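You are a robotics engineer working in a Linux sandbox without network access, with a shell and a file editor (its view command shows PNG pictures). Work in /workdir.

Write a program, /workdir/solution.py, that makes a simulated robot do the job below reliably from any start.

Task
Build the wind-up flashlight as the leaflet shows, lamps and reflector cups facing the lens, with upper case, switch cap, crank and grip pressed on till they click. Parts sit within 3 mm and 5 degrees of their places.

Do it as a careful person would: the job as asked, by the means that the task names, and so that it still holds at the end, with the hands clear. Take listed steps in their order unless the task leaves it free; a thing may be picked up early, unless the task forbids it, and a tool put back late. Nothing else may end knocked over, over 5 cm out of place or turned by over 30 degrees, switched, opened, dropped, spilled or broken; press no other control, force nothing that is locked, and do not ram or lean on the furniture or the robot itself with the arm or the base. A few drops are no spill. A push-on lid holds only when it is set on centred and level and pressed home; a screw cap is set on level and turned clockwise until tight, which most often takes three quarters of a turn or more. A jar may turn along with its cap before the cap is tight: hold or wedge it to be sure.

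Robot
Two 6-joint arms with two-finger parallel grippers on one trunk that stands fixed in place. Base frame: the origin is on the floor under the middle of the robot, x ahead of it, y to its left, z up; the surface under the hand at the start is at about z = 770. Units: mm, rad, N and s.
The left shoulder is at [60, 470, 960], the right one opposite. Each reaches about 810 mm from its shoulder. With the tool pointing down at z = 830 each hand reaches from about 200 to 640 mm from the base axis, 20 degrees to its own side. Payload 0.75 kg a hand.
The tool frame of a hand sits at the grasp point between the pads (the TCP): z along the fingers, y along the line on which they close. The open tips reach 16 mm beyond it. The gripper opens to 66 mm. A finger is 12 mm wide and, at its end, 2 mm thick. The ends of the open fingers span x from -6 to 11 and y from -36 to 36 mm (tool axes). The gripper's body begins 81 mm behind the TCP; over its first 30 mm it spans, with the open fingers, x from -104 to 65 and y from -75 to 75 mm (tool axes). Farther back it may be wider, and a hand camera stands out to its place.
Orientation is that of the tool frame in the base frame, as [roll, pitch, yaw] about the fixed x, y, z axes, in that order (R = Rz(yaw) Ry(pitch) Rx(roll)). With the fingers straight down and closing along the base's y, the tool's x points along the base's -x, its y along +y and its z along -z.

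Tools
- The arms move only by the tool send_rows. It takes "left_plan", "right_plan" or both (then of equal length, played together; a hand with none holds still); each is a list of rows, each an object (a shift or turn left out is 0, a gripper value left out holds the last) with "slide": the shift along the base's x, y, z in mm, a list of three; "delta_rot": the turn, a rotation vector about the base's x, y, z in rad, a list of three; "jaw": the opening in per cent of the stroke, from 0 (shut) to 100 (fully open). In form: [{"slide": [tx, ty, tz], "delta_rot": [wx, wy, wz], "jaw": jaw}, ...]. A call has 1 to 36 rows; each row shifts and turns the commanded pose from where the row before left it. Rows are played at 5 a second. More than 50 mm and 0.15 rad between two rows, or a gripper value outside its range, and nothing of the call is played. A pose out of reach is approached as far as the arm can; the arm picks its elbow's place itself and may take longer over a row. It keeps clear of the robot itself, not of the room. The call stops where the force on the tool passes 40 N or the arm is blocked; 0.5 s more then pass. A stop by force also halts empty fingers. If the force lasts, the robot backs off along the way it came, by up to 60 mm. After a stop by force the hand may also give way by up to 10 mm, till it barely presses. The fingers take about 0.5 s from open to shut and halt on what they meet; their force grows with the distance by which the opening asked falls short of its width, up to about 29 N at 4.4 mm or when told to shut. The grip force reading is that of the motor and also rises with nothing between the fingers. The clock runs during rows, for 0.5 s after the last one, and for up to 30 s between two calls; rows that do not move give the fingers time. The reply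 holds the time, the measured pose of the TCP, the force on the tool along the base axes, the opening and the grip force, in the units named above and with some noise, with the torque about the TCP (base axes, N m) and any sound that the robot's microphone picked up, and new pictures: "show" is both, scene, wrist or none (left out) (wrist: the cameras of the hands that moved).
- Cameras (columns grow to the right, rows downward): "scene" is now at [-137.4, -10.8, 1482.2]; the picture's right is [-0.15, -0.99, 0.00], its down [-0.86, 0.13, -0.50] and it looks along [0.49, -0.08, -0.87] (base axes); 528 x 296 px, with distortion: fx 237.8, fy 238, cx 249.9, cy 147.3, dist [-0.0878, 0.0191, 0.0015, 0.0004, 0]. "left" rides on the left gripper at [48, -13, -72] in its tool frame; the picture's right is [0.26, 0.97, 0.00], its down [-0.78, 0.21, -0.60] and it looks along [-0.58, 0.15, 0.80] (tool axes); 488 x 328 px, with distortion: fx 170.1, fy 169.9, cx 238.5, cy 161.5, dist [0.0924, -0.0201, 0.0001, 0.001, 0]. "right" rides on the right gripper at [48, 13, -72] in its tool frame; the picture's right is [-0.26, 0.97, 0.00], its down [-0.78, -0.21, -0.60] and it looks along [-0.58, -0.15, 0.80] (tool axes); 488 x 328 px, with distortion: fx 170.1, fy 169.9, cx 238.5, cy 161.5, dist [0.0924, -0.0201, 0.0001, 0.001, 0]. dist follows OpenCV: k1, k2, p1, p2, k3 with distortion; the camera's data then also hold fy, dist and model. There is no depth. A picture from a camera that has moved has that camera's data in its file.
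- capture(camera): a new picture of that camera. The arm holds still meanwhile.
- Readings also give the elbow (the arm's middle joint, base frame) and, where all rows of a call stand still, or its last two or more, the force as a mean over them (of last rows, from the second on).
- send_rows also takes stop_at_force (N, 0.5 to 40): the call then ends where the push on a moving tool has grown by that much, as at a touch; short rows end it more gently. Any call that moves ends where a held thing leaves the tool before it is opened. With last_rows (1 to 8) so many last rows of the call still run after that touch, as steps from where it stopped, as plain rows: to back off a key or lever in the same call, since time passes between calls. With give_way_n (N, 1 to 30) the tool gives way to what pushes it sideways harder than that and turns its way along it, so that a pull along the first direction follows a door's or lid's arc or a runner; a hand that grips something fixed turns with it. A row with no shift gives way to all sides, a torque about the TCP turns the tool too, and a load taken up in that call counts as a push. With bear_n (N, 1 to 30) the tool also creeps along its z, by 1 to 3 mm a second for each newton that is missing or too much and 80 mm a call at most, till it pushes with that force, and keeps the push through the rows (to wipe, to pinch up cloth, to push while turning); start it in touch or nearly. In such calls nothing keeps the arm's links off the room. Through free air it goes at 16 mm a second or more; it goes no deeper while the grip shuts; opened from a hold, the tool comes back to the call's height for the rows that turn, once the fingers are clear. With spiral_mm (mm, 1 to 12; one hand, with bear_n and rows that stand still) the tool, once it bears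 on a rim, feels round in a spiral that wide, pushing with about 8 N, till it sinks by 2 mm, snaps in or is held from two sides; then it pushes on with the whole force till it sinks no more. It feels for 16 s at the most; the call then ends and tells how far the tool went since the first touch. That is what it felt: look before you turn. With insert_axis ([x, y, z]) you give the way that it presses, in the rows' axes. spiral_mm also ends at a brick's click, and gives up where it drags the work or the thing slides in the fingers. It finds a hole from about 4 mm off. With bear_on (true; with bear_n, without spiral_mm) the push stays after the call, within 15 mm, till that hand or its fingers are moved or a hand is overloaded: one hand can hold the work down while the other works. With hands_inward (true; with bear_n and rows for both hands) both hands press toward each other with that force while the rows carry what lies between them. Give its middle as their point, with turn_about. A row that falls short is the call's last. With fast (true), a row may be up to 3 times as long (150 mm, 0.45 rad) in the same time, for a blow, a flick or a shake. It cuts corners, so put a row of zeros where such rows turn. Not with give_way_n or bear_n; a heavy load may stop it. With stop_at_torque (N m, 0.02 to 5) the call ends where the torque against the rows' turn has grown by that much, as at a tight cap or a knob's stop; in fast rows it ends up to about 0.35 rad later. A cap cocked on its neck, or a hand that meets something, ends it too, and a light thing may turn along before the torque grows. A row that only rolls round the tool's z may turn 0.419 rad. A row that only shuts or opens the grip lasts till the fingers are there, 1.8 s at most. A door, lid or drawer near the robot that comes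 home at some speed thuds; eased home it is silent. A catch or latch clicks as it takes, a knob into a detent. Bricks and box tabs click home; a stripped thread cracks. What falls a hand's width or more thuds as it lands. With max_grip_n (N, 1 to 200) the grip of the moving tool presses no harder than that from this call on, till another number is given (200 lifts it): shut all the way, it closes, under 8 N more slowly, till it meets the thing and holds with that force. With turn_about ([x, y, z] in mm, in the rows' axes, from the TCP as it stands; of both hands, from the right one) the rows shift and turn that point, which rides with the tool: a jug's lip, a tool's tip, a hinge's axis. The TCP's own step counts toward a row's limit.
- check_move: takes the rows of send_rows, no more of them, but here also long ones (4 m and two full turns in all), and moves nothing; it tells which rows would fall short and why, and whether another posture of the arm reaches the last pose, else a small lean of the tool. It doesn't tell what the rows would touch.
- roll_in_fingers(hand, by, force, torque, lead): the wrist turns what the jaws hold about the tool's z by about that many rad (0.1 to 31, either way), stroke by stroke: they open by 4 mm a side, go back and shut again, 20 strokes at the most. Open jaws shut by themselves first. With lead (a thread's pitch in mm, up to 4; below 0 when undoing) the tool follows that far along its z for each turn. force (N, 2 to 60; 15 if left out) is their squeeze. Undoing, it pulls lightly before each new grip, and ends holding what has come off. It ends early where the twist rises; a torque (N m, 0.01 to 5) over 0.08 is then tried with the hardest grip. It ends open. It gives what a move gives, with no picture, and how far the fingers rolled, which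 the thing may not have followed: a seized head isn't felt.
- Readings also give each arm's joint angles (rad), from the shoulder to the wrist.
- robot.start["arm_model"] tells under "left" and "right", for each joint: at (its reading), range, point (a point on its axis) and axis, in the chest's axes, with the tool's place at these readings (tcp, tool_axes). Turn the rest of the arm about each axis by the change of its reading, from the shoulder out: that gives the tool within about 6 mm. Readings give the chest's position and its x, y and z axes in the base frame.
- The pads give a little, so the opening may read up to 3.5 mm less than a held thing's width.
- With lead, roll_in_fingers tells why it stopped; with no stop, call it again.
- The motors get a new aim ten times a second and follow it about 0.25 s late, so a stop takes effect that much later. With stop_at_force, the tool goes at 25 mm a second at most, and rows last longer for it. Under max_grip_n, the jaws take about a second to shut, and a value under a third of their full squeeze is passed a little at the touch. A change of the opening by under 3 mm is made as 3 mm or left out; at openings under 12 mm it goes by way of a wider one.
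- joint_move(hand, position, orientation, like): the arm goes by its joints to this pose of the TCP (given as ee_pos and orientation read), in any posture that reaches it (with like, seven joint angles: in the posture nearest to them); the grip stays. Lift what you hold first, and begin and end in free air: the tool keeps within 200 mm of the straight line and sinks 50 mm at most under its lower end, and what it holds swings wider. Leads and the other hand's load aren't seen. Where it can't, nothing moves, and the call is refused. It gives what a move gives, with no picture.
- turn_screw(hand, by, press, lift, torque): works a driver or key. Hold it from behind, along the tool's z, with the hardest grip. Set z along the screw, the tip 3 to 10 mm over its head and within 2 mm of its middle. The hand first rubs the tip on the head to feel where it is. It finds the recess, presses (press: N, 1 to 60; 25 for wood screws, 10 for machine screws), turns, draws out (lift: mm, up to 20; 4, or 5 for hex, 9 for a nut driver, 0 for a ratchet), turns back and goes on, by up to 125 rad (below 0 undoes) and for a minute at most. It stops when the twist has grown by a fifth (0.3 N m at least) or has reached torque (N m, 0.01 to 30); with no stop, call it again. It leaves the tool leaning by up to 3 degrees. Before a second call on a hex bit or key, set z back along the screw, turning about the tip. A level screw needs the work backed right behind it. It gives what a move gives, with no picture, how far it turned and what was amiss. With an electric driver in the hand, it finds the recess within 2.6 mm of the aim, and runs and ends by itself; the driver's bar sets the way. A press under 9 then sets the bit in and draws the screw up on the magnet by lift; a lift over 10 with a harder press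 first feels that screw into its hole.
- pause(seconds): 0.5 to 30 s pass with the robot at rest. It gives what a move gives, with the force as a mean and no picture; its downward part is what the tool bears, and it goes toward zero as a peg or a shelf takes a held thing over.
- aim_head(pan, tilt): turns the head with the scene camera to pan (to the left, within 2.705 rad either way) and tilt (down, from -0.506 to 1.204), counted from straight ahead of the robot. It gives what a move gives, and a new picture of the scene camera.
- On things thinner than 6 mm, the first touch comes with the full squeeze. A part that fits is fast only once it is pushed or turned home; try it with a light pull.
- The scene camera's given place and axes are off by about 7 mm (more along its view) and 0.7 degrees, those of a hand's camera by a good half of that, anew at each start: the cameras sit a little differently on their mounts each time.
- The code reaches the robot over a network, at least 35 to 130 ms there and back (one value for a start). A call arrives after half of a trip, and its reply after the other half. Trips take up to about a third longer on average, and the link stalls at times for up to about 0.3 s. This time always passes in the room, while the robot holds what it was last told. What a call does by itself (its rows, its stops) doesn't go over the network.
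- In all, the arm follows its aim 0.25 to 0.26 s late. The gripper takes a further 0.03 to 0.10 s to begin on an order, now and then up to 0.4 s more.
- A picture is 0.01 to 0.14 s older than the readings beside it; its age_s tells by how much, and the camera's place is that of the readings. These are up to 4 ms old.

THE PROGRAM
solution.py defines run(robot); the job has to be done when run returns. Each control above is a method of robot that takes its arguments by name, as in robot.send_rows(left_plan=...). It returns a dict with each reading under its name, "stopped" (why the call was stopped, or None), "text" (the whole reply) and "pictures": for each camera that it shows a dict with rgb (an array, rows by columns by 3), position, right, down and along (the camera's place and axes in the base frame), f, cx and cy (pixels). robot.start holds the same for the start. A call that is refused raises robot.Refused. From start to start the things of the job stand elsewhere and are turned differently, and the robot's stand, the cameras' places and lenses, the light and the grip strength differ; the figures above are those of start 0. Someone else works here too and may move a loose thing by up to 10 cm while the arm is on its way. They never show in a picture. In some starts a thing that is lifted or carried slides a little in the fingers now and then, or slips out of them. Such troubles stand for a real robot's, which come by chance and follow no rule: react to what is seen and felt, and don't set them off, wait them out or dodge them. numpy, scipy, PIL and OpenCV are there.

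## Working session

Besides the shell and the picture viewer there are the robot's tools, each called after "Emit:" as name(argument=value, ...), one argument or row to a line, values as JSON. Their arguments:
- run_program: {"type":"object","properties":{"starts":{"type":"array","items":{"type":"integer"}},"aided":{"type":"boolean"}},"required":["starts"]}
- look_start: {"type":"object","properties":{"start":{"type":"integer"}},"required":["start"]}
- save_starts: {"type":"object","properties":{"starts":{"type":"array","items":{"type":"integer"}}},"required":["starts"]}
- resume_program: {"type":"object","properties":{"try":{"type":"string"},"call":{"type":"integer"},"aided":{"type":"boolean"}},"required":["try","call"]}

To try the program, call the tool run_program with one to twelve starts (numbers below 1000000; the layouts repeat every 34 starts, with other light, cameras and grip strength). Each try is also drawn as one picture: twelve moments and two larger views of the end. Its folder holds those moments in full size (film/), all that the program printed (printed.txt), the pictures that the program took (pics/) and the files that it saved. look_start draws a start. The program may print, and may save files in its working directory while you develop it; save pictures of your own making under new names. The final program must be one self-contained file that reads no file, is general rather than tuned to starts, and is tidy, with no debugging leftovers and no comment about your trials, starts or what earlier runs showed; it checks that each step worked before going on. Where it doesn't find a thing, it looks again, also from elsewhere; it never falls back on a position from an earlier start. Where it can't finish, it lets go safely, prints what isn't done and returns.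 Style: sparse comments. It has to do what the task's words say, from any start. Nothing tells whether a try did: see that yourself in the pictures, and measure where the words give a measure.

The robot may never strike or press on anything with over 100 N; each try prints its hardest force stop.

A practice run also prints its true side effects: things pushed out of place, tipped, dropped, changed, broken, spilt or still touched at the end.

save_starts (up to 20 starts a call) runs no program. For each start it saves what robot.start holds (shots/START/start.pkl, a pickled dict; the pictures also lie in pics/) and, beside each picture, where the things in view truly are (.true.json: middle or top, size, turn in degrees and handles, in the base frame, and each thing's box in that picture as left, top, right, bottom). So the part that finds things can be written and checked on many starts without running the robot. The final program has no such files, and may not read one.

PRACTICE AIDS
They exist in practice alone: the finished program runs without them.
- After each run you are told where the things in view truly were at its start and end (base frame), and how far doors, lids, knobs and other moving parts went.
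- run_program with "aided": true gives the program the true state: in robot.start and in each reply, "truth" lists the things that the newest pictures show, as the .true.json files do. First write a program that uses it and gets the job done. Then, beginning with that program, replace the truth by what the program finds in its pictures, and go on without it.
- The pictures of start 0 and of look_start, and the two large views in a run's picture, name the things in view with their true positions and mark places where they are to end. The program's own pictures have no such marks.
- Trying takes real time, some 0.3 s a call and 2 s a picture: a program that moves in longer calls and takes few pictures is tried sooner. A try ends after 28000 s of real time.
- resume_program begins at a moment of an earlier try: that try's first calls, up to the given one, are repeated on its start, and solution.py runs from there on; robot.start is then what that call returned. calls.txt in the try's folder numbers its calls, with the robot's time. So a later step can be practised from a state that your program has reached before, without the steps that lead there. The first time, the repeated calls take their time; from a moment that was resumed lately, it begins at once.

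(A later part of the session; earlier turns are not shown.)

```bash
cd /workdir; cat src/f_arm.py src/g_plan.py
```

```text
# ---------------------------------------------------------------- one arm

class Trouble(Exception):
    """A step that did not work."""


class Slack:
    """How far each joint's command leads it within its friction band, tracked by a particle filter."""
    BAND = np.array([3, 14, 8, 3, 4, 3]) * 1e-3

    def __init__(self, n=400):
        self.random = np.random.default_rng(1)
        self.band = self.BAND[:, None] * np.exp(0.3 * self.random.normal(size=(6, n)))
        self.forget()

    def forget(self):
        self.lead = self.band * self.random.uniform(-1, 1, self.band.shape)

    def follow(self, ordered, moved, seconds, noise, free):
        """Updates the particles after a move. When the tool is not free, the lead beyond the band is a push."""
        shape = self.band.shape
        lead = self.lead + ordered[:, None] + noise @ self.random.normal(size=(noise.shape[1], shape[1]))
        if not free:
            self.lead = lead - moved[:, None]
            return
        held = np.clip(lead, -self.band, self.band) * np.exp(-seconds / 17)
        off = (lead - held - moved[:, None]) / (0.0006 + 0.05 * np.abs(moved[:, None]))
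        weight = np.cumsum((1 + off ** 2 / 4) ** -2.5, 1)
        picks = np.array([np.searchsorted(w, (np.arange(shape[1]) + 0.5) / shape[1] * w[-1]) for w in weight])
        self.lead = np.take_along_axis(held, picks, 1)
        usual = self.BAND[:, None]
        band = np.take_along_axis(self.band, picks, 1)
        self.band = usual * (band / usual) ** 0.995 * np.exp(0.025 * self.random.normal(size=shape))

    def best_shift(self, to_joints, to_miss, miss):
        """The shift of the command that is likeliest to remove a miss."""
        band, lead = self.band[:, ::8], self.lead[:, ::8]
        best = np.linalg.solve(to_miss @ to_joints, miss)
        for width in 5.0, 2.5, 1.2, 0.6, 0.3, 0.15:
            shifts = best + width * np.r_[np.zeros((1, 3)), self.random.normal(size=(150, 3))]
            ahead = lead + (shifts @ to_joints.T)[..., None]
            gain = to_miss @ (ahead - 0.95 * np.clip(ahead, -band, band))
            cost = ((gain.mean(2) - miss) ** 2 + 0.4 * gain.var(2)).sum(1) + 0.004 * (shifts ** 2).sum(1)
            best = shifts[cost.argmin()]
        return best


def straight(start, end):
    """Poses along a straight move that slows down at its end."""
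    d = gap(end, start)
    size = max(norm(d[:3]) / 12, norm(d[3:]) / 0.08)
    n = int(size) + 2 if size > 0.05 else 0
    return [nudge(start, d * (1 - (1 - (k + 1) / n) ** 1.6)) for k in range(n)]


class Arm:
    STIFFNESS = np.array([43, 265, 227, 10, 37, 10]) * 1e3

    def __init__(self, robot, name):
        self.robot, self.name, self.side = robot, name, 1 if name == 'right' else -1
        self.calibration, self.slack = Calibration(self.side), Slack()
        self.read(robot.start)
        self.gains = np.ones(3)
        self.mount = inv(forward(self.side, self.q) @ self.calibration.flange()) @ View(robot.start['pictures'][name]).pose

    def read(self, reply):
        self.reply, self.time = reply, reply['time']
        self.q = read_joints(self.name, reply)
        self.width = reply[self.name + '_width']

    @property
    def pose(self):
        return self.calibration.tool(self.q)

    def sag(self, q):
        return chain(self.side, q)[1][2] * [0, 4.2e-5, 2.5e-5, 0, 0, 0]

    def aim(self, aims, **options):
        """Moves the joints' commands from the first of aims through the others."""
        poses = [forward(self.side, q + self.sag(q)) for q in aims]
        return self.send(list(map(gap, poses[1:], poses)), aims[-1] - aims[0], **options)

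    def send(self, steps, ordered=np.zeros(6), jaw=None, free=True, **options):
        """Plays steps (shift and turn) that change the joints' commands by ordered."""
        rows = []
        for d in steps:
            n = int(max(norm(d[:3]) / 48, norm(d[3:]) / 0.145)) + 1
            rows += [dict(slide=(d[:3] / n).tolist(), delta_rot=(d[3:] / n).tolist()) for _ in range(n)]
        if jaw is not None:
            rows[0]['jaw'] = float(np.clip(jaw / 0.66, 0, 100))
        q, then = self.q, self.time
        for k in range(0, len(rows), 36):
            self.read(self.robot.send_rows(**{self.name + '_plan': rows[k:k + 36]}, **options))
            if self.reply['stopped']:
                self.slack.forget()
                if 'now the measured one' in self.reply['stopped']:
                    self.slack.lead[:] = -self.sag(self.q)[:, None]
                if free:
                    raise Trouble(self.reply['stopped'])
                return
        rough = np.linalg.pinv(chain(self.side, self.q)[1])[:, 3:] * 0.004 * np.any(np.array(steps)[:, 3:])
        noise = np.c_[np.diag(0.0005 * np.any(steps) + 0.004 * np.abs(ordered)), rough]
        self.slack.follow(ordered, self.q - q, min(self.time - then - 0.2 * len(rows), 20), noise, free)

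    def follow(self, path, **options):
        """Goes along joint angles, taking up the slack wherever a joint turns round."""
        path = np.vstack([self.q, path])
        band, leads = self.slack.band.mean(1), [self.slack.lead.mean(1)]
        for step in np.diff(path, axis=0):
            leads.append(np.clip(leads[-1] + 6 * step, -0.9 * band, 0.9 * band))
        self.aim(path + leads, **options)

    def to_joints(self):
        return np.linalg.pinv(chain(self.side, self.q + self.slack.lead.mean(1))[1])[:, :3]

    def slide(self, shifts, **options):
        """Pure shifts of the command; they are carried out more finely than turns."""
        return self.send([np.r_[d, 0, 0, 0] for d in shifts], self.to_joints() @ np.sum(shifts, 0), **options)

    def line(self, T, **options):
        self.follow([self.calibration.joints(S) for S in straight(self.pose, T) or [T]], **options)

    def step(self, point, goal, weights=(1, 1, 0.5), **options):
        """One fine step that brings a point of the tool to a goal."""
        here = apply(self.pose, point)
        W = np.diag(weights)
        J = self.calibration.tool(self.q, here)[1][:3, :6]
        d = self.slack.best_shift(self.to_joints(), W @ J, W @ (goal - here))
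        return self.slide([0.75 * d, 0.25 * d] if norm(d) > 3 else [d], **options)

    def settle(self, point, goal, tolerance=0.35, tries=6):
        for k in range(tries):
            if norm((goal - apply(self.pose, point)) * [1, 1, 0.4]) < tolerance:
                return k
            self.step(point, goal)
        return tries

    def travel(self, T, lift, jaw=None):
        """A move by the joints, raised wherever lift(pose) asks for it."""
        joints, tool = self.calibration.joints, self.calibration.tool
        start, end = (shift(z=lift(S)) @ S for S in (self.pose, T))
        q0, q1 = joints(start), joints(end)
        poses = [tool(q0 + (q1 - q0) * t) for t in np.linspace(0, 1, 13)]
        n = int(sum(max(norm(d[:3]) / 30, norm(d[3:]) / 0.1) for d in map(gap, poses[1:], poses))) + 3
        t = np.arange(1, n) / n
        poses = [tool(q0 + (q1 - q0) * k) for k in 0.35 * t + 0.65 * t * t * (3 - 2 * t)]
        lifts = np.array([lift(S) for S in poses])
        poses = [shift(z=(lifts - 8 * np.abs(np.arange(n - 1) - k)).max()) @ S for k, S in enumerate(poses)]
        self.follow([joints(S) for S in straight(self.pose, start) + poses + [end] + straight(end, T)], jaw=jaw)

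    def push(self, point, force, rows=6):
        """Loads the joints so that a point of the tool, which is in touch, pushes with a force."""
        J = self.calibration.tool(self.q, apply(self.pose, point))[1][:3, :6]
        lead = J.T @ force / self.STIFFNESS
        lead += np.clip(3 * lead, -self.slack.BAND, self.slack.BAND)
        self.aim(self.q + np.linspace(self.slack.lead.mean(1), lead, rows + 1), free=False)

    def grip(self, width, **options):
        self.send(np.zeros((3, 6)), jaw=width, free=False, **options)

    def shot(self, free=True):
        self.send(np.zeros((1, 6)), show='wrist', free=free)
        return self.reply['pictures'][self.name], self.q, self.width

    def view(self, picture, q, width):
        view = View(picture, self.gains)
        view.pose = self.calibration.tool(q) @ self.mount
        view.bodies = [(Shape(fingers(width), 50), inv(self.mount))]
        return view

    def find_fingers(self, shots):
        """Colour gains and the camera's true place on the hand, from shots with open fingers."""
        pictures, q, _ = zip(*shots)
        self.gains = np.median([g for g in map(white_balance, pictures) if g is not None], 0)
        given = [inv(forward(self.side, a)) @ View(p).pose for p, a in zip(pictures, q)]
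        view = View({**pictures[0], 'rgb': np.mean([p['rgb'] for p in pictures], 0)}, self.gains)
        view.pose = inv(self.calibration.flange()) @ nudge(given[0], np.mean([gap(T, given[0]) for T in given], 0))
        fit = hunt([view], Shape(fingers(self.width)[:4]), np.eye(4), spread(3.5, 0.5), tries=24)
        self.mount = inv(fit.T) @ view.pose
        return fit.score


# ---------------------------------------------------------------- room to move

def ground(X):
    on_mat = (X[..., 0] > MAT_X[0]) & (X[..., 0] < MAT_X[1]) & (X[..., 1] > MAT_Y[0]) & (X[..., 1] < MAT_Y[1])
    return np.where(on_mat, 0.0, -MAT_THICK)


def corners_of(piece):
    if 'corners' in piece:
        return piece['corners']
    a = np.arange(24) * np.pi / 12
    ring = np.c_[np.cos(a), np.sin(a), 0 * a] * piece['radius']
    return np.vstack([ring + EZ * piece['half'], ring - EZ * piece['half']]) @ piece['axes'].T + piece['centre']


class Terrain:
    """The height of whatever stands on the bench, as seen from above, widened by several margins."""
    CORNER, SIZE, MARGINS = np.array([-560, -360]), (1120, 660), np.array([0, 1, 2, 3, 5, 8, 13, 20])

    def __init__(self, bodies, clutter=None):
        y = np.arange(self.SIZE[1]) + self.CORNER[1]
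        leaflet = np.maximum((y - 80) / 0.7, 0) - MAT_THICK
        height = np.tile(leaflet[:, None], self.SIZE[0]).astype(np.float32)
        if clutter is not None:
            height = np.maximum(height, clutter)
        for X in (apply(T, corners_of(piece)) for shape, T in bodies for piece in shape.pieces):
            low = np.clip(np.floor(X[:, :2].min(0)).astype(int) - self.CORNER, 0, None)
            patch = height[low[1]:low[1] + int(np.ptp(X[:, 1])) + 2, low[0]:low[0] + int(np.ptp(X[:, 0])) + 2]
            cells = np.dstack(np.mgrid[:patch.shape[0], :patch.shape[1]][::-1]) + low + self.CORNER
            hull = cv2.convexHull(X[:, :2].astype(np.float32))[:, 0]
            inward = (np.roll(hull, -1, 0) - hull) @ [[0, 1], [-1, 0]]
            covered = (cells @ inward.T >= (hull * inward).sum(1)).all(-1)
            patch[covered] = np.maximum(patch[covered], X[:, 2].max())
        self.heights = np.stack([cv2.dilate(height, cv2.getStructuringElement(cv2.MORPH_ELLIPSE if r < 10 else cv2.MORPH_RECT, (2 * r + 1,) * 2))
                                 for r in self.MARGINS], -1)

    def at(self, X):
        i = np.clip(np.rint(X[..., :2] - self.CORNER), 0, np.subtract(self.SIZE, 1)).astype(int)
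        return self.heights[i[..., 1], i[..., 0]]

    def clearance(self, poses, points):
        """For each pose, the least distance of the points from the terrain; below 0 inside it."""
        result = []
        for T in np.array_split(poses.astype(np.float32), len(poses) // 300 + 1):
            X = points.astype(np.float32) @ T[:, :3, :3].transpose(0, 2, 1) + T[:, None, :3, 3]
            result.append(np.minimum((X[..., 2:] - self.at(X)).min(1), self.MARGINS + 0.5).max(1))
        return np.concatenate(result)

    def crowding(self, poses, width):
        """A cost for how near the fingers and the gripper come to anything."""
        tips, body = self.clearance(poses, finger_points(width)), self.clearance(poses, BODY)
        cost = (np.maximum(3 - tips, 0) / 1.5) ** 2 + (np.maximum(18 - body, 0) / 8) ** 2
        return np.where((tips > 0.4) & (body > 6), cost, np.inf)

    def lift(self, T, points):
        """How far a pose must rise to pass well over everything."""
        X = apply(T, points)
        return max(0.0, (self.at(X)[:, -1] + 16 - X[:, 2]).max())

    def free_spots(self, radius, count=9):
        """Places on the mat with the most room round them, well apart."""
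        y, x = np.mgrid[:self.SIZE[1], :self.SIZE[0]] + self.CORNER[::-1, None, None]
        on_mat = cv2.distanceTransform((ground(np.dstack([x, y])) == 0).astype(np.uint8), cv2.DIST_L2, 3)
        room = np.minimum(cv2.distanceTransform((self.heights[..., 0] < 0.1).astype(np.uint8), cv2.DIST_L2, 3), on_mat + 15)
        spots = []
        while len(spots) < count and room.max() > radius:
            j, i = np.unravel_index(room.argmax(), room.shape)
            spots.append(self.CORNER + (i, j))
            cv2.circle(room, (int(i), int(j)), 55, 0, -1)
        return spots


def strain(arm, poses):
    """A cost for tool poses: lean, stretch and nearness to the joints' limits; infinite out of reach."""
    q, far = arm.calibration.rough_joints(poses)
    lean = np.arccos(np.clip(-poses[..., 2, 2], -1, 1))
    spare = np.minimum(q - LOWEST, HIGHEST - q).min(-1)
    cost = (lean / 0.65) ** 2 + (np.maximum(far - 570, 0) / 16) ** 2 + 0.4 * q[..., 3] ** 2 + 0.03 * q[..., 5] ** 2
    cost += (np.maximum(0.6 - q[..., 4], 0) / 0.25) ** 2 + (np.maximum(0.25 - spare, 0) / 0.15) ** 2
    return np.where((far < 598) & (spare > 0.07) & (q[..., 4] > 0.22) & (lean < 1.2), cost, np.inf)


def tool_turns(leans):
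    """Tool orientations with every heading, leaning all ways by the given degrees."""
    around = np.arange(24) * np.pi / 12
    tilts = [np.eye(3)] + [rot(lean * DEG * np.array([np.cos(a), np.sin(a), 0])) for lean in leans for a in around[::2]]
    return np.array([frame(tilt @ rot(EZ * a) @ DOWN) for tilt in tilts for a in around])


LOOKOUTS = tool_turns((12, 24, 36, 48))


def cheapest(poses, cost, extra, batch=60):
    """The pose of least cost, where the dear extra cost is reckoned only as far as needed."""
    order = np.argsort(cost)
    best, total = None, np.inf
    for k in range(0, len(order), batch):
        some = order[k:k + batch]
        if cost[some[0]] >= total:
            break
        sums = cost[some] + extra(poses[some])
        if sums.min() < total:
            best, total = poses[some[sums.argmin()]], sums.min()
    return best, total


def lookout(arm, terrain, target, distance, wish, spare=20.0):
    """A tool pose from which the open hand's camera sees the target from about the wished direction."""
    poses, costs = [], []
    for aside in 16, 4, -8:
        ray = arm.mount[:3, :3] @ rot(EX * aside * DEG) @ EZ
        ray = unit(ray * [1, 0, 1] - arm.mount[1, 3] / distance * EY)
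        for far in 1, 1.2:
            T = LOOKOUTS.copy()
            T[:, :3, 3] = target - T[:, :3, :3] @ (arm.mount[:3, 3] + distance * far * ray)
            off = np.arccos(np.clip(-T[:, :3, :3] @ ray @ unit(wish), -1, 1))
            way = np.abs(arm.calibration.rough_joints(T)[0] - arm.q).max(1)
            poses.append(T)
            costs.append(0.5 * strain(arm, T) + (off / 0.3) ** 2 + 0.2 * way + 4 * (far - 1))
    points = np.vstack([finger_points(66)[::9], BODY])
    lower = shift(z=15 - spare)
    return cheapest(np.vstack(poses), np.concatenate(costs), lambda T: np.where(terrain.clearance(lower @ T, points) > 14, 0, np.inf))


# ---------------------------------------------------------------- planning grasps

class Stop:
    """A place for a part, with what it costs each arm to hold it there by each grasp.

    options: pairs of a pose that will do and its cost; play: how far the fingers open there."""

    def __init__(self, arms, kind, options, play):
        self.kind, self.play, self.checked = kind, play, False
        self.places = np.vstack([T @ kind.turns for T, _ in options])
        extra = np.repeat([cost for _, cost in options], len(kind.turns))
        z, y = (self.places[:, 2, :3] @ kind.grasps[:, :3, k].T for k in (2, 1))
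        self.turn, self.grasp = np.nonzero((z < -0.36) & (np.abs(y) < 0.4))
        poses = self.poses()
        corners = np.array([[65, 0, -70], [-104, 0, -108], [5.3, 0, 16], [-4.4, 0, 16]])
        low = poses[:, 2, :3] @ corners.T + poses[:, 2, 3:] - ground(poses[:, None, :3, 3])
        cost = (poses[:, 2, 1] / 0.15) ** 2 + extra[self.turn] + np.where((low > [0, 0, 0.4, 0.4]).all(1), 0, np.inf)
        self.costs = np.array([strain(arm, poses) + cost for arm in arms])
        self.keep(np.isfinite(self.costs).any(0))

    def poses(self):
        return self.places[self.turn] @ self.kind.grasps[self.grasp]

    def keep(self, mask):
        self.turn, self.grasp, self.costs = self.turn[mask], self.grasp[mask], self.costs[:, mask]
        self.least = np.full((len(self.costs), len(self.kind.grasps)), np.inf)
        for least, cost in zip(self.least, self.costs):
            np.minimum.at(least, self.grasp, cost)

    def check(self, terrain):
        poses, widths = self.poses(), self.kind.widths[self.grasp]
        for width in set(widths):
            self.costs[:, widths == width] += terrain.crowding(poses[widths == width], min(width + self.play, 66))
        self.keep(np.isfinite(self.costs).any(0))
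        self.checked = True

    def best(self, arm, grasp):
        """The part's pose, of all that look alike, in which this arm best holds it by this grasp."""
        return self.places[self.turn[np.where(self.grasp == grasp, self.costs[arm], np.inf).argmin()]]


def steady(kind, T):
    """Whether a part will not tip over, and a large one is the right way up."""
    X = apply(T, kind.shape.points)
    footing = min(cv2.minAreaRect(X[:, :2].astype(np.float32))[1])
    return footing > 0.3 * np.ptp(X[:, 2]) and (T[2, 2] > 0.9 or kind.radius < 50)


def way_stops(arms, kind, terrain):
    """Poses in which a part can be put down on the mat to be taken anew."""
    stops = []
    for spot in terrain.free_spots(np.sort(kind.size)[1] / 2 + 14):
        for up in kind.ups:
            for R in headings(kind, up, np.pi / 6):
                T = set_down(kind, R, spot)
                X = apply(T, kind.shape.points[::5])
                if ground(X).min() == 0 and terrain.at(X)[:, 5].max() < 0.1 and steady(kind, T):
                    rolls = kind.spins and abs(up[2]) < 0.9
                    stops.append(Stop(arms, kind, [(T, 0.5 * rolls)], PICK_PLAY))
    return stops


def route(stops, terrain, grasp_costs):
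    """The cheapest chain of moves from the first stop to the second: its cost and its first move."""
    while True:
        least = np.array([s.least for s in stops]).reshape(len(stops), -1)
        flat = grasp_costs.ravel()
        total, chains = np.where(np.arange(len(stops)) == 0, 0, np.inf), [[] for _ in stops]
        for _ in range(4):
            holding = total[:, None] + least + flat
            source = holding.argmin(0)
            placed = holding.min(0) + least + REGRASP
            before = list(chains)
            for k in np.flatnonzero(placed.min(1) < total - 1e-6):
                g = placed[k].argmin()
                total[k], chains[k] = placed[k, g], before[source[g]] + [(g, k)]
        fresh = [stops[k] for _, k in chains[1] if not stops[k].checked]
        if not fresh:
            break
        for stop in fresh:
            stop.check(terrain)
    if not chains[1]:
        return np.inf, None
    g, k = chains[1][0]
    arm, grasp = divmod(g, stops[0].least.shape[1])
    return total[1] - REGRASP, (arm, grasp, stops[0].best(arm, grasp), stops[k].best(arm, grasp), k == 1)


def plan(arms, part, terrain):
    """The next move of a part: arm, grasp, its pose now and after, and whether that is its seat."""
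    goals = [(part.seat, 0)] + [(shift(z=0.55 * part.kind.entry) @ part.seat, 1.5)] * (not part.kind.clicks)
    stops = [Stop(arms, part.kind, [(part.pose, 0)], PICK_PLAY), Stop(arms, part.kind, goals, SEAT_PLAY)]
    for stop in stops:
        stop.check(terrain)
    costs = part.kind.costs + part.dislike
    cost, move = route(stops, terrain, costs)
    if cost > REGRASP + 1.5:
        cost, move = route(stops + way_stops(arms, part.kind, terrain), terrain, costs)
    return cost, move


PICK_PLAY, SEAT_PLAY, REGRASP = 6.0, 2.5, 3.0
```

```bash
cd /workdir; cat src/h_search.py src/i_job.py
```

```text
# ---------------------------------------------------------------- finding things

def bench_in(picture):
    """The bench's pose in the base frame from a picture of the head camera, or None."""
    gains = white_balance(picture)
    if gains is None:
        return None
    view, top = View(picture, gains), TABLE_Z + MAT_THICK
    blue = cv2.morphologyEx((view.like(MAT) > 0.4).astype(np.uint8), cv2.MORPH_OPEN, np.ones((3, 3)))
    count, labels, stats, _ = cv2.connectedComponentsWithStats(blue)
    if count < 2:
        return None
    large = 1 + np.flatnonzero(stats[1:, 4] > 0.15 * stats[1:, 4].max())
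    hull = cv2.convexHull(np.argwhere(np.isin(labels, large))[:, ::-1])
    orange = (view.like(ORANGE) > 0.4) * cv2.fillConvexPoly(np.zeros_like(blue), hull, 1)
    count, _, stats, centres = cv2.connectedComponentsWithStats(orange)
    middle, size, heading = cv2.minAreaRect(view.on_plane(hull[:, 0], top)[:, :2].astype(np.float32))
    if count < 2 or not 400 < max(size) < 700:
        return None
    case = view.on_plane(centres[1 + stats[1:, 4].argmax()], top + 10)[:2]
    heading = (heading + 90 * (size[1] > size[0])) * DEG
    if (case - middle) @ [-np.sin(heading), np.cos(heading)] < 0:
        heading += np.pi
    rough = frame(rot(EZ * heading), (*case, top))
    T = hunt([view], BENCH, rough, spread([12, 12, 6], [0.7, 0.7, 3]), [(TABLE_TOP, rough)], 8).T
    return frame(rot(EZ * np.arctan2(T[1, 0], T[0, 0])), (*T[:2, 3], top))


def mat_edge(xy):
    """The distance from a place to the mat's nearest edge, and the way out across that edge."""
    inside = np.array([xy[0] - MAT_X[0], MAT_X[1] - xy[0], xy[1] - MAT_Y[0], MAT_Y[1] - xy[1]])
    return abs(inside.min()), (-EX, EX, -EY, EY)[inside.argmin()]


def set_down(kind, R, xy):
    """The pose in which a part, turned by R and with its middle over xy, touches the ground."""
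    T = frame(R, np.r_[xy[:2], 0] - R @ kind.middle)
    X = apply(T, kind.shape.points)
    return shift(z=(ground(X) - X[:, 2]).max()) @ T


def headings(kind, up, step):
    yaws = [0] if kind.spins and abs(up[2]) > 0.99 else np.arange(0, 2 * np.pi - 0.01, step)
    return [rot(EZ * yaw) @ align(up, EZ) for yaw in yaws]


def lies_flat(kind, T):
    return np.ptp(ground(apply(T, kind.shape.points))) == 0


def rest_info(kind, T):
    """What is known of a resting part beforehand: one that straddles the mat's edge may lean."""
    flat = lies_flat(kind, T)
    info = spread([6, 6, 0.8 if flat else 3], [1, 1, 12] if flat else [9, 9, 12])
    lever = np.eye(6)
    lever[:3, 3:] = np.cross(np.eye(3), T[:3, :3] @ kind.middle).T
    return lever.T @ info @ lever


def nearest_views(views, point, count):
    """The views that show a point best, from directions that differ."""
    def seen(v):
        uv = v.see(point + np.array([[0, 0, 0], [12, 0, 0], [-12, 0, 0], [0, 12, 0], [0, -12, 0]]))
        return v.shows(uv).all() and not (cast(v.bodies, v.rays(uv))[0] < norm(point - v.pose[:3, 3]) - 15).any()
    left, chosen = [v for v in views if seen(v)], []
    while left and len(chosen) < count:
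        def cost(v):
            way = v.pose[:3, 3] - point
            return norm(way) * (1 + sum(np.exp(-angle(way, c.pose[:3, 3] - point) / 0.25) for c in chosen))
        chosen.append(min(left, key=cost))
        left.remove(chosen[-1])
    return chosen


def merit(fit):
    return (fit.score - 0.1) * fit.count ** 0.6


def locate(kind, views, centre, others, radius=0.0, keep=8):
    """The best fit of a part that rests somewhere round centre, tried in all its ways of resting."""
    distance, out = mat_edge(centre)
    tilts = [0] + ([12, 24, 36] if kind.spins else [14]) * int(distance < kind.radius)
    guesses = []
    for up in kind.ups:
        for R in headings(kind, up, 2 * np.pi / max(24, int(kind.radius * 1.2))):
            for tilt in tilts if kind.spins and up[2] > 0.99 else tilts[:2]:
                T = set_down(kind, rot(np.cross(EZ, out) * tilt * DEG) @ R, centre)
                guesses.append((0, T))
    for view, reach, count in zip(views, (radius + 5 + 0.35 * kind.radius, 4, 3), (5 * keep, 2 * keep, keep)):
        slid = []
        for total, T in guesses:
            outline, middle = Outline(view, kind.shape, T), apply(T, kind.middle)
            if len(outline.uv) > 8:
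                pixels = reach * view.f / norm(middle - view.pose[:3, 3])
                score, d = slide(outline, pixels, max(1.2, pixels / 14))[0]
                total += score * outline.border.sum() ** 0.3
                if view is views[0]:
                    T = set_down(kind, T[:3, :3], view.on_plane(view.see(middle) + d, middle[2]))
            slid.append((total, T))
        guesses = sorted(slid, key=lambda g: -g[0])[:count]
    fits = [Fit(views, kind.shape, T, rest_info(kind, T), others, (4, 3, 2, 1.5)) for _, T in guesses[:keep]]
    return polish(kind, views, max(fits, key=merit), others)


def about_middle(kind, T, x):
    return nudge(T @ shift(*kind.middle), x) @ shift(*-kind.middle)


def polish(kind, views, best, others, tries=10):
    """Shakes a fit out of a nearby false minimum."""
    random = np.random.default_rng(0)
    for _ in range(tries):
        tilt = 0 if lies_flat(kind, best.T) else 0.1
        T = about_middle(kind, best.T, random.normal(size=6) * [1.5, 1.5, 0, tilt, tilt, 3 / kind.radius])
        T = set_down(kind, T[:3, :3], apply(T, kind.middle))
        best = max(best, Fit(views, kind.shape, T, rest_info(kind, T), others, (3, 2, 1.5, 1.5)), key=merit)
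    return best


# ---------------------------------------------------------------- the job

ORIGIN = np.zeros(3)


class Part:
    def __init__(self, name, kind, seat):
        self.name, self.kind, self.seat = name, kind, shift(*seat)
        self.pose, self.info, self.built = None, None, False
        self.dislike = np.zeros((2, len(kind.grasps)))

    @property
    def centre(self):
        return apply(self.pose, self.kind.middle)


class Workshop:
    """The robot at its bench: it keeps track of the arms, the cameras and the parts."""

    def __init__(self, robot):
        self.robot = robot
        self.arms = [Arm(robot, name) for name in ('left', 'right')]
        self.parts = [Part(*step) for step in STEPS]
        self.clutter, self.active = None, None

    def bodies(self, but=None):
        return [(p.kind.shape, p.pose) for p in self.parts if p.pose is not None and p is not but]

    def scenery(self, but=None):
        return [(BENCH, I4), (TABLE_TOP, I4)] + self.bodies(but)

    def terrain(self, but=None):
        return Terrain([(BENCH, I4)] + self.bodies(but), self.clutter)

    def go(self, arm, T, jaw, terrain, load=np.zeros((0, 3)), spare=0):
        points = np.vstack([finger_points(max(arm.width, jaw or 0))[::7], BODY, load])
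        arm.travel(T, lambda S: terrain.lift(shift(z=-spare) @ S, points) if terrain else 0, jaw)

    def park(self, arm):
        T = arm.calibration.room @ frame(DOWN, (300, -430 * arm.side, 1000))
        self.go(arm, T, 66, self.terrain() if arm.calibration.room is not I4 else None)

    def use(self, arm):
        if self.active not in (None, arm):
            self.park(self.active)
        self.active = arm

    def find_bench(self):
        for arm in self.arms:
            self.park(arm)
        for pan, tilt in (0, 1.0), (0, 0.85), (0.25, 0.95), (-0.25, 0.95):
            bench = bench_in(self.robot.aim_head(pan=pan, tilt=tilt)['pictures']['scene'])
            if bench is not None:
                for arm in self.arms:
                    arm.calibration.room = inv(bench)
                return
        raise Trouble('the lower case was not found')

    def place_view(self, arm, shot, tries=2, learn=True, held=()):
        """The view of a shot, placed by the bench that it shows; that also calibrates the arm."""
        T, doubt = arm.calibration.expect(shot[1], ORIGIN)
        view = arm.view(*shot)
        view.bodies += [(shape, inv(arm.mount) @ H) for shape, H in held]
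        fit = hunt([view], BENCH, I4, np.linalg.inv(doubt), self.scenery()[1:], tries)
        view.score = fit.score
        if fit.score > 0.15:
            view.pose = inv(fit.T) @ view.pose
            if learn:
                arm.calibration.learn(shot[1], ORIGIN, inv(fit.T) @ T, np.linalg.inv(fit.info))
        return view

    def look(self, arm, held=(), free=True):
        return self.place_view(arm, arm.shot(free), held=held)

    def survey_shots(self, arm, places):
        self.use(arm)
        terrain, shots = self.terrain(), []
        for x, y, wish in places:
            T = lookout(arm, terrain, np.array([x * arm.side, y, 0]), 205, np.array(wish) * [arm.side, 1, 1], 60)[0]
            if T is not None:
                self.go(arm, T, 66, terrain, spare=45)
                shots.append(arm.shot())
        return shots

    def calibrate(self, arm):
        """Surveys the arm's side of the bench and learns the arm's errors from it."""
        shots = self.survey_shots(arm, [(30, -30, (0, -0.5, 1)), (20, 0, (0.7, 0, 1)), (60, 0, (-0.4, -0.5, 1)), (60, -130, (0.3, 0.3, 1)),
                                        (200, -130, (0, -0.3, 1)), (310, -110, (-0.3, 0, 1)), (290, 20, (0, -0.4, 1)),
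                                        (170, 20, (0.4, -0.3, 1))])
        arm.find_fingers(shots)
        blank, results = arm.calibration, []
        for first in range(3):
            arm.calibration = deepcopy(blank)
            order = shots[first:3] + shots[:first] + shots[3:]
            score = np.mean([self.place_view(arm, shot, (32, 12, 8, 4)[min(k, 3)]).score for k, shot in enumerate(order)][:4])
            results.append((score, arm.calibration))
            if score > 0.36:
                break
        score, arm.calibration = max(results, key=lambda r: r[0])
        if score < 0.2:
            raise Trouble(f'the {arm.name} arm could not be calibrated')
        return [self.place_view(arm, shot, learn=False) for shot in shots]

    def close_views(self, arm, centre, count=3):
        """Views of a place from several sides."""
        self.use(arm)
        terrain, views = self.terrain(), []
        home = apply(arm.calibration.room, shoulder(arm.side)) - centre
        for a in (0, 100, -100, 180)[:count]:
            wish = rot(EZ * a * DEG) @ unit(home * [1, 1, 0]) * 0.75 + EZ
            T = lookout(arm, terrain, centre, 140, wish, 25)[0]
            if T is not None:
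                self.go(arm, T, 66, terrain)
                views.append(self.look(arm))
        return views

    def inspect(self, part, centre):
        arm = self.arms[int(centre[0] > -20)]
        views = self.close_views(arm, centre)
        fit = locate(part.kind, views, centre, self.scenery(part))
        self.note(part, 'inspect', fit, views[0])
        part.pose = fit.T


def about(info, point):
    """Information on a pose about a point, told about an origin from which the point lies so."""
    lever = np.eye(6)
    lever[:3, 3:] = np.cross(np.eye(3), point).T
    return lever.T @ info @ lever


class Builder(Workshop):
    def note(self, *args):
        pass

    def hover(self, arm, T, tolerance=0.9):
        """Goes straight to a pose and sees to it that the tool is turned as asked."""
        arm.line(T)
        for _ in range(3):
            if norm(gap(T, arm.pose)[3:]) > tolerance * DEG:
                arm.line(T)

    def take(self, arm, part, grasp):
        """Grips a part and lifts it; returns its pose in the hand."""
        kind, G, width = part.kind, part.kind.grasps[grasp], part.kind.widths[grasp]
        self.go(arm, shift(z=28) @ part.pose @ G, np.clip(width + PICK_PLAY, 10, 66), self.terrain())
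        fit = hunt([self.look(arm)], kind.shape, part.pose, about(spread([0.8, 0.8, 0.3], [1, 1, 1.5]), part.pose[:3, :3] @ kind.middle), self.scenery(part))
        self.note(part, 'before', fit, fit.outlines[0].view, gap(fit.T, part.pose))
        part.pose = fit.T
        self.hover(arm, shift(z=9) @ part.pose @ G)
        fit = hunt([self.look(arm)], kind.shape, part.pose, about(spread([0.4, 0.4, 0.3], [1, 1, 1]), part.pose[:3, :3] @ kind.middle), self.scenery(part))
        self.note(part, 'near', fit, fit.outlines[0].view, gap(fit.T, part.pose))
        part.pose = fit.T
        goal = apply(part.pose @ G, PAD)
        for z in 6, 3, 1:
            arm.step(PAD, goal + EZ * z)
        arm.settle(PAD, goal, 0.45)
        d = gap(inv(arm.pose) @ part.pose @ G @ shift(*PAD), shift(*PAD))
        self.note(part, 'grasp miss', None, None, d)
        H = nudge(shift(*PAD), d * [1, 0, 1, 0, 1, 0]) @ shift(*-PAD) @ inv(G)
        arm.grip(0)
        self.note(part, 'shut', None, None, None, arm)
        part.pose = None
        start = apply(arm.pose, PAD)
        for z in 3, 7, 12:
            arm.step(PAD, start + EZ * z)
        return H

    def in_hand(self, arm, part, H, sure=False, free=True):
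        shape = part.kind.shape
        view = self.look(arm, [(shape, H)], free)
        view.bodies.pop()
        tool = view.pose @ inv(arm.mount)
        scale = 0.5 if sure else 1
        info = spread(np.array([0.6, 0.3, 0.5]) * scale, np.array([0.8, 2, 0.8]) * scale, tool[:3, :3])
        fit = hunt([view], shape, tool @ H, about(info, tool[:3, :3] @ (PAD - H[:3, 3])), self.scenery(part))
        self.note(part, 'in hand', fit, view, gap(inv(tool) @ fit.T, H))
        return inv(tool) @ fit.T

    def lower(self, arm, point, goal, depth):
        """Lowers a point of the tool over a goal until it is down to depth or blocked; returns its height."""
        heights, stalls = [apply(arm.pose, point)[2] - goal[2]], 0
        while heights[-1] > depth + 0.4 and stalls < 2 and len(heights) < 25:
            arm.step(point, goal + EZ * max(heights[-1] - 2.2, depth - 0.6), free=False)
            heights.append(apply(arm.pose, point)[2] - goal[2])
            stalls = stalls + 1 if heights[-2] - heights[-1] < 0.3 else 0
            self.note(None, 'lower', None, None, apply(arm.pose, point) - goal, arm)
        return heights[-1]

    def let_go(self, arm, width):
        arm.grip(width)
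        arm.push(PAD, np.zeros(3), 2)
        start = apply(arm.pose, PAD)
        for z in 3, 7, 12, 18:
            arm.step(PAD, start + EZ * z)

    def put_down(self, arm, part, H, T):
        self.go(arm, shift(z=15) @ T @ inv(H), None, self.terrain(), apply(H, part.kind.shape.points[::5]))
        H = self.in_hand(arm, part, H)
        self.hover(arm, shift(z=7) @ T @ inv(H))
        self.lower(arm, PAD, apply(T @ inv(H), PAD), -0.3)
        self.let_go(arm, min(arm.width + 2 + PICK_PLAY, 66))
        part.pose = T

    def insert(self, arm, part, H, T, width):
        kind = part.kind
        rise = T[2, 3] - part.seat[2, 3] if T[2, 2] > 0 else apply(T, kind.middle)[2] - apply(part.seat, kind.middle)[2]
        T = shift(z=-rise) @ T
        tip = apply(inv(T), part.seat[:3, 3])
        self.go(arm, shift(z=kind.entry + 18) @ T @ inv(H), None, self.terrain(), apply(H, kind.shape.points[::5]))
        H = self.in_hand(arm, part, H)
        self.hover(arm, shift(z=kind.entry + 6) @ T @ inv(H), 0.6)
        H = self.in_hand(arm, part, H, True)
        point, goal = apply(H, tip), part.seat[:3, 3]
        self.note(part, 'turn', None, None, gap(arm.pose @ H, T))
        arm.settle(point, goal + EZ * (kind.entry + 2.2), 0.3, 8)
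        height = self.lower(arm, point, goal, rise)
        if height > max(kind.entry - 2, rise + 1):
            arm.send(np.zeros((2, 6)), free=False, bear_n=4, spiral_mm=3, insert_axis=[0, 0, -1])
            self.note(part, 'spiral', None, None, apply(arm.pose, point) - goal, arm)
        if apply(arm.pose, point)[2] - goal[2] > rise + 1 or kind.clicks:
            for force in (4, 8, 14, 20, 26) if kind.clicks else (4, 8):
                arm.push(point, -EZ * force, 3)
                self.note(part, 'push %d' % force, None, None, apply(arm.pose, point) - goal, arm)
                if 'click' in arm.reply['text']:
                    break
        arm.push(point, np.zeros(3), 3)
        self.note(part, 'relaxed', None, None, apply(arm.pose, point) - goal, arm)
        self.let_go(arm, min(width + SEAT_PLAY + 0.5, 66))
        part.pose = T
        views = self.close_views(arm, part.centre, 2)
        fit = hunt(views, kind.shape, T, spread([1, 1, 3], 3), self.scenery(part), 4)
        self.note(part, 'seated', fit, views[0], gap(fit.T, T))

    def build(self, part):
        for _ in range(4):
            cost, move = plan(self.arms, part, self.terrain(part))
            if move is None:
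                raise Trouble('no grasp')
            k, grasp, part.pose, T, last = move
            arm, G = self.arms[k], part.kind.grasps[grasp]
            print(part.name, arm.name, 'cost %.1f' % cost, 'w', part.kind.widths[grasp], 'lean %.0f/%.0f' % tuple(angle((S @ G)[:3, 2], -EZ) / DEG for S in (part.pose, T)), last)
            self.use(arm)
            H = self.take(arm, part, grasp)
            if last:
                return self.insert(arm, part, H, T, part.kind.widths[grasp])
            self.put_down(arm, part, H, T)
            self.inspect(part, part.centre)
```

```bash
cd /workdir; cat dev.py solution.py t20.py
```

```text
import glob,pickle,sys,time
for _f in sorted(glob.glob('/workdir/src/*.py')):
    exec(compile(open(_f).read(),_f,'exec'))
np.set_printoptions(suppress=True,linewidth=200,precision=2)
def sheet(ims,cols,out='/workdir/v/a.png'):
    H=max(i.shape[0] for i in ims); W=max(i.shape[1] for i in ims)
    o=np.zeros((H*((len(ims)+cols-1)//cols),W*min(cols,len(ims)),3),np.uint8)
    for k,i in enumerate(ims): o[k//cols*H:k//cols*H+i.shape[0],k%cols*W:k%cols*W+i.shape[1]]=i
    cv2.imwrite(out,o[...,::-1])
def overlay(view,items,centre=None,size=(120,120),s=3,label='',others=(),gamma=1.0,flip=True):
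    """items: list of (shape,T)"""
    outs=[Outline(view,sh,T,[b for k,b in enumerate(items) if k!=i]+list(others)) for i,(sh,T) in enumerate(items)]
    if centre is None:
        uv=outs[0].uv; centre=(uv.min(0)+uv.max(0))/2 if len(uv) else view.c
    x0=np.array(centre)-np.array(size)/2
    g=np.stack(np.meshgrid(np.arange(int(size[0]*s)),np.arange(int(size[1]*s))),-1)/s+x0
    im=(255*(np.clip(view.sample(g),0,255)/255)**gamma).astype(np.uint8)
    for k,o in enumerate(outs):
        for u,b in zip(o.uv,o.border):
            p=np.rint((u-x0)*s).astype(int)
            if 0<=p[0]<im.shape[1] and 0<=p[1]<im.shape[0]:
                im[p[1]:p[1]+(1 if s<4 else 2),p[0]:p[0]+(1 if s<4 else 2)]=[(0,255,0) if b else (0,255,255),(255,0,255),(255,255,0),(255,255,255)][k%4]
    im=im[::-1,::-1].copy() if flip else im
    cv2.putText(im,label,(3,13),0,0.45,(255,255,255),1)
    return im
def bundle(make,P,items,rounds=((4,1),(3,1),(2,1),(1.5,1),(1.5,1)),fixed=(),sig=3.0,step=1.5137,verbose=True,crease=0.5):
    """items: list of dict(views,T,info,[prior],[others],[kw]); make(p,**kw)->pieces. Refines P and each T"""
    names=[k for k in P if k not in fixed]; P=dict(P); P0=dict(P)
    def mk(P,kw): return Shape(make(type('o',(),P),**kw),step)
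    for it in items: it.setdefault('prior',it['T'])
    for reach,_ in rounds:
        cache={}; blocks=[]
        for it in items:
            T=it['T']; rows=[]
            for v in it['views']:
                kw=getattr(v,'kw',it.get('kw',{})); key=repr(kw)
                if key not in cache:
                    sh=mk(P,kw); alt=[]
                    for k in names:
                        for e in (1e-3,-1e-3):
                            a=mk({**P,k:P[k]+e},kw)
                            if len(a.edges(EZ*100+EX*100)[0])==len(sh.edges(EZ*100+EX*100)[0]): break
                        alt.append((a,e))
                    cache[key]=sh,alt
                sh,alt=cache[key]
                o=Outline(v,sh,T,it.get('others',()))
                if 'keep' in it: o.only(it['keep'](o))
                if len(o.uv)<4: continue
                uv,J=edge_rows(o,T); off,st=o.search(uv,reach)
                eye=inv(inv(v.pose)@T)[:3,3]
                Jp=np.array([((a.edges(eye)[0][o.index]-o.X)@T[:3,:3].T*J[:,:3]).sum(1)/e for a,e in alt]).T.reshape(len(J),len(names))
                rows.append((J,Jp,off,st*np.where(o.border,1,crease)*np.minimum(o.length,1.5)))
            blocks.append([np.concatenate(z) for z in zip(*rows)] if rows else None)
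        xp=np.zeros(len(names)); xs=[np.zeros(6) for _ in items]
        for width in np.array([1,.6,.4,.3,.25])*reach:
            H=np.eye(len(names))/sig**2; g=-np.array([P[k]-P0[k] for k in names])/sig**2; keep=[]
            for it,b,x in zip(items,blocks,xs):
                if b is None: keep.append(None); continue
                J,Jp,off,w0=b; res=off-J@x-Jp@xp; w=w0/(1+(res/width)**2)**2/0.5**2
                A=it['info']+J.T@(w[:,None]*J); B=J.T@(w[:,None]*Jp); a=J.T@(w*off)-it['info']@gap(it['T'],it['prior'])
                Ai=np.linalg.inv(A); H+=Jp.T@(w[:,None]*Jp)-B.T@Ai@B; g+=Jp.T@(w*off)-B.T@Ai@a; keep.append((Ai,B,a))
                it['score']=(w0*np.exp(-.5*(res/.6)**2)).sum()/len(w0); it['rms']=np.sqrt((w*res**2).sum()/w.sum()); it['A']=A
            xp=np.linalg.solve(H,g); xs=[k[0]@(k[2]-k[1]@xp) if k else np.zeros(6) for k in keep]
        for it,x in zip(items,xs): it['T']=nudge(it['T'],x)
        for k,d in zip(names,xp): P[k]=float(P[k]+d)
    sd=np.sqrt(np.diag(np.linalg.inv(H)))
    if verbose: print(', '.join('%s=%.2f(%.2f)'%(k,P[k],s) for k,s in zip(names,sd))); print('score',np.array([it.get('score',0) for it in items]),'rms',np.mean([it.get('rms',0) for it in items]))
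    return P
def tool_of(r,h): return frame(Rotation.from_euler('xyz',r[h+'_orientation']).as_matrix(),r[h+'_ee_pos'])
def obj(P): return type('o',(),P)
def mount_of(L,h,n=12):
    """camera pose in the true tool frame from the fingers"""
    E=[e for e in L if h in e['r'].get('pictures',{}) and e['r'][h+'_width']>64]
    E=E[::max(1,len(E)//n)]; V=[]
    Cs=[inv(tool_of(e['r'],h))@View(e['r']['pictures'][h]).pose for e in E]
    C=nudge(Cs[0],np.mean([gap(c,Cs[0]) for c in Cs],0))
    for e in E:
        v=View(e['r']['pictures'][h]); v.pose=C; V.append(v)
    sh=Shape(fingers(65.9)[0:4])
    best=max((Fit(V[:3],sh,shift(0,0,z),spread(4,.5),reaches=(8,5,3,2),prior=np.eye(4)) for z in(-6,0,6)),key=lambda f:f.score)
    f=Fit(V,sh,best.T,spread(4,.5),reaches=(2,1.5),prior=np.eye(4))
    return inv(f.T)@C
def view_of(e,h,mount):
    v=View(e['r']['pictures'][h]); v.pose=tool_of(e['r'],h)@mount; v.bodies=[(Shape(fingers(e['r'][h+'_width'])),inv(mount))]; v.h_=h; v.e=e
    return v

import json
LAY=json.load(open('/workdir/layouts.json'))
def case_of(s):
    b=LAY[str(s%34)]
    if s%34==7: return frame(rot([0,0,-np.pi/2]),[570,20,779])
    if 'lamp board' in b: c=b['lamp board'][0]['centre']; return frame(rot([0,0,-np.pi/2]),[c[0],c[1]+135,779])
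    c=b['front lens'][0]['centre']; return frame(rot([0,0,-np.pi/2]),[c[0],c[1]+195,779])
U=np.array([1,1,1,57.3,57.3,57.3])

def truth_of(robot):
    tr={t['name']:t for t in robot.start.get('truth',[])}
    return min(LAY,key=lambda k:sum(min([norm(np.array(t['centre'])-u['centre']) for u in LAY[k].get(n,[])]+[99]) for n,t in tr.items()))
TNAME=dict(zip([s[0] for s in STEPS],['dynamo','storage cell','storage cell','small gear','middle gear','drive gear','lamp board','triple reflector','front lens','upper case','winding crank','switch cap','crank grip']))
def true_part(L,name):
    l=LAY[str(int(L)%34)].get(TNAME[name],[]); k=int(name=='second cell')
    if len(l)<=k: return None,None
    return apply(inv(case_of(int(L))),l[k]['centre']),l[k]
def record(ws,LOG):
    f=ws.place_view
    def g(arm,shot,*a,**k):
        v=f(arm,shot,*a,**k); v.rec=dict(arm=arm.name,shot=shot,pose=v.pose,mount=arm.mount,gains=arm.gains,score=v.score,tag=getattr(ws,'tag','')); LOG.append(v.rec); return v
    ws.place_view=g
def load_view(e):
    v=View(e['shot'][0],e['gains']); v.pose=e['pose']; v.bodies=[(Shape(fingers(e['shot'][2]),50),inv(e['mount']))]; v.score=e['score']; return v
class Dev(Builder):
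    ims=[]; low=[]
    def note(self,part,tag,fit=None,view=None,d=None,arm=None):
        if tag=='lower': self.low.append('%.1f,%.1f,%.1f'%tuple(d)); return
        if self.low: print('   lower',' '.join(self.low)); self.low.clear()
        s='   '+tag
        if fit is not None: s+=' %.2f'%fit.score
        if d is not None: s+=' '+','.join('%.1f'%x for x in d*U[:len(d)])
        if arm is not None:
            r=arm.reply; s+=' w%.1f F%s'%(arm.width,','.join('%.0f'%x for x in r[arm.name+'_contact_force']))
            s+=' '+' | '.join(l[:110] for l in r['text'].split('\n') if not l.startswith(('left_','right_','time','chest','head','truth','left joints','right joints')))
        print(s,flush=True)
        if fit is not None and view is not None:
            w=max(70,part.kind.radius*2.6*view.f/norm(view.pose[:3,3]-apply(fit.T,part.kind.middle)))
            self.ims.append(overlay(view,[(part.kind.shape,fit.T)],None,(w,w),180/w,part.name[:7]+' '+tag,gamma=.75,others=self.scenery(part)))
            k=(len(self.ims)-1)//40; sheet(self.ims[k*40:],10,'ov%d.png'%k)
    def save(self,name,calls):
        st=dict(calls=calls,parts=[(p.pose,p.built) for p in self.parts],active=self.active and self.active.name,arms=[{k:v for k,v in a.__dict__.items() if k not in('robot','calibration','slack','reply')}|dict(cal=a.calibration.__dict__,slack=a.slack.__dict__) for a in self.arms])
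        pickle.dump(st,open(name+'.pkl','wb')); print('saved',name,calls)
    def load(self,fn):
        st=pickle.load(open(fn,'rb'))
        for p,(T,b) in zip(self.parts,st['parts']): p.pose,p.built=T,b
        for a,d in zip(self.arms,st['arms']):
            a.calibration.__dict__.update(d.pop('cal')); a.slack.__dict__.update(d.pop('slack')); a.__dict__.update(d)
            if a.name==st['active']: self.active=a
class Count:
    def __init__(s,r,n=0): s.r=r; s.n=n; s.start=r.start; s.Refused=r.Refused
    def __getattr__(s,k):
        f=getattr(s.r,k)
        def g(*a,**kw): s.n+=1; return f(*a,**kw)
        return g
import sys; sys.path.insert(0,'/workdir')
from dev import *
from t20 import rough_pose
import traceback
def run(robot):
    robot=Count(robot); L=truth_of(robot); ws=Dev(robot); ws.find_bench()
    for p in ws.parts: p.pose=rough_pose(L,p.name,p.kind)
    keep=[p.pose for p in ws.parts]
    for p in ws.parts: p.pose=None
    for a in ws.arms: ws.calibrate(a)
    for p,T in zip(ws.parts,keep): p.pose=T
    for k,p in enumerate(ws.parts):
        ws.save('s%d'%k,robot.n)
        try: ws.inspect(p,p.centre); ws.build(p)
        except Exception: traceback.print_exc(file=sys.stdout); break
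    print('end',robot.n,time.process_time())
from dev import *
class FakeArm:
    def __init__(s,side,B): s.side=side; s.calibration=Calibration(side); s.calibration.room=inv(B); s.name='LR'[side>0]
def rough_pose(L,n,k):
    c,t=true_part(L,n)
    if c is None: return None
    yaw=(t['yaw']+90)*DEG; tilt=t['tilt']
    if tilt>160: up=k.ups[-1] if k is CRANK else -EZ
    elif tilt>70: up=k.ups[1]
    else: up=k.ups[0]
    R=rot(EZ*yaw)@align(up,EZ)
    if 10<tilt<70: R=rot(np.cross(EZ,mat_edge(c)[1])*tilt*DEG)@R
    return set_down(k,R,c)
if __name__=='__main__':
  for L in sys.argv[1].split(',') if sys.argv[1]!='all' else range(34):
    B=case_of(int(L)); arms=[FakeArm(-1,B),FakeArm(1,B)]; P=[Part(*s) for s in STEPS]; out=[]; t0=time.time()
    for p in P: p.pose=rough_pose(L,p.name,p.kind)
    for p in P:
        if p.pose is None: p.pose=p.seat; continue
        ter=Terrain([(BENCH,I4)]+[(o.kind.shape,o.pose) for o in P if o is not p and o.pose is not None]); txt=[]
        for leg in range(4):
            cost,m=plan(arms,p,ter)
            if m is None: txt.append('FAIL'); break
            a,g,T0,T1,last=m; G=p.kind.grasps[g]; l0,l1=(angle((T@G)[:3,2],-EZ)/DEG for T in(T0,T1))
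            txt.append('%s%.0f/%.0f'%(arms[a].name,l0,l1)+('w%.0f'%p.kind.widths[g] if len(set(p.kind.widths))>1 else '')+('=%.1f'%cost if leg==0 else '')+('^' if last and T1[2,3]-p.seat[2,3]>1 and T1[2,2]>0 else '')); p.pose=T1
            if last: break
        p.pose=p.seat; out.append(p.name.replace(' ','')[:4]+':'+'>'.join(txt))
    print(L,' '.join(out),'%.0fs'%(time.time()-t0),flush=True)
```

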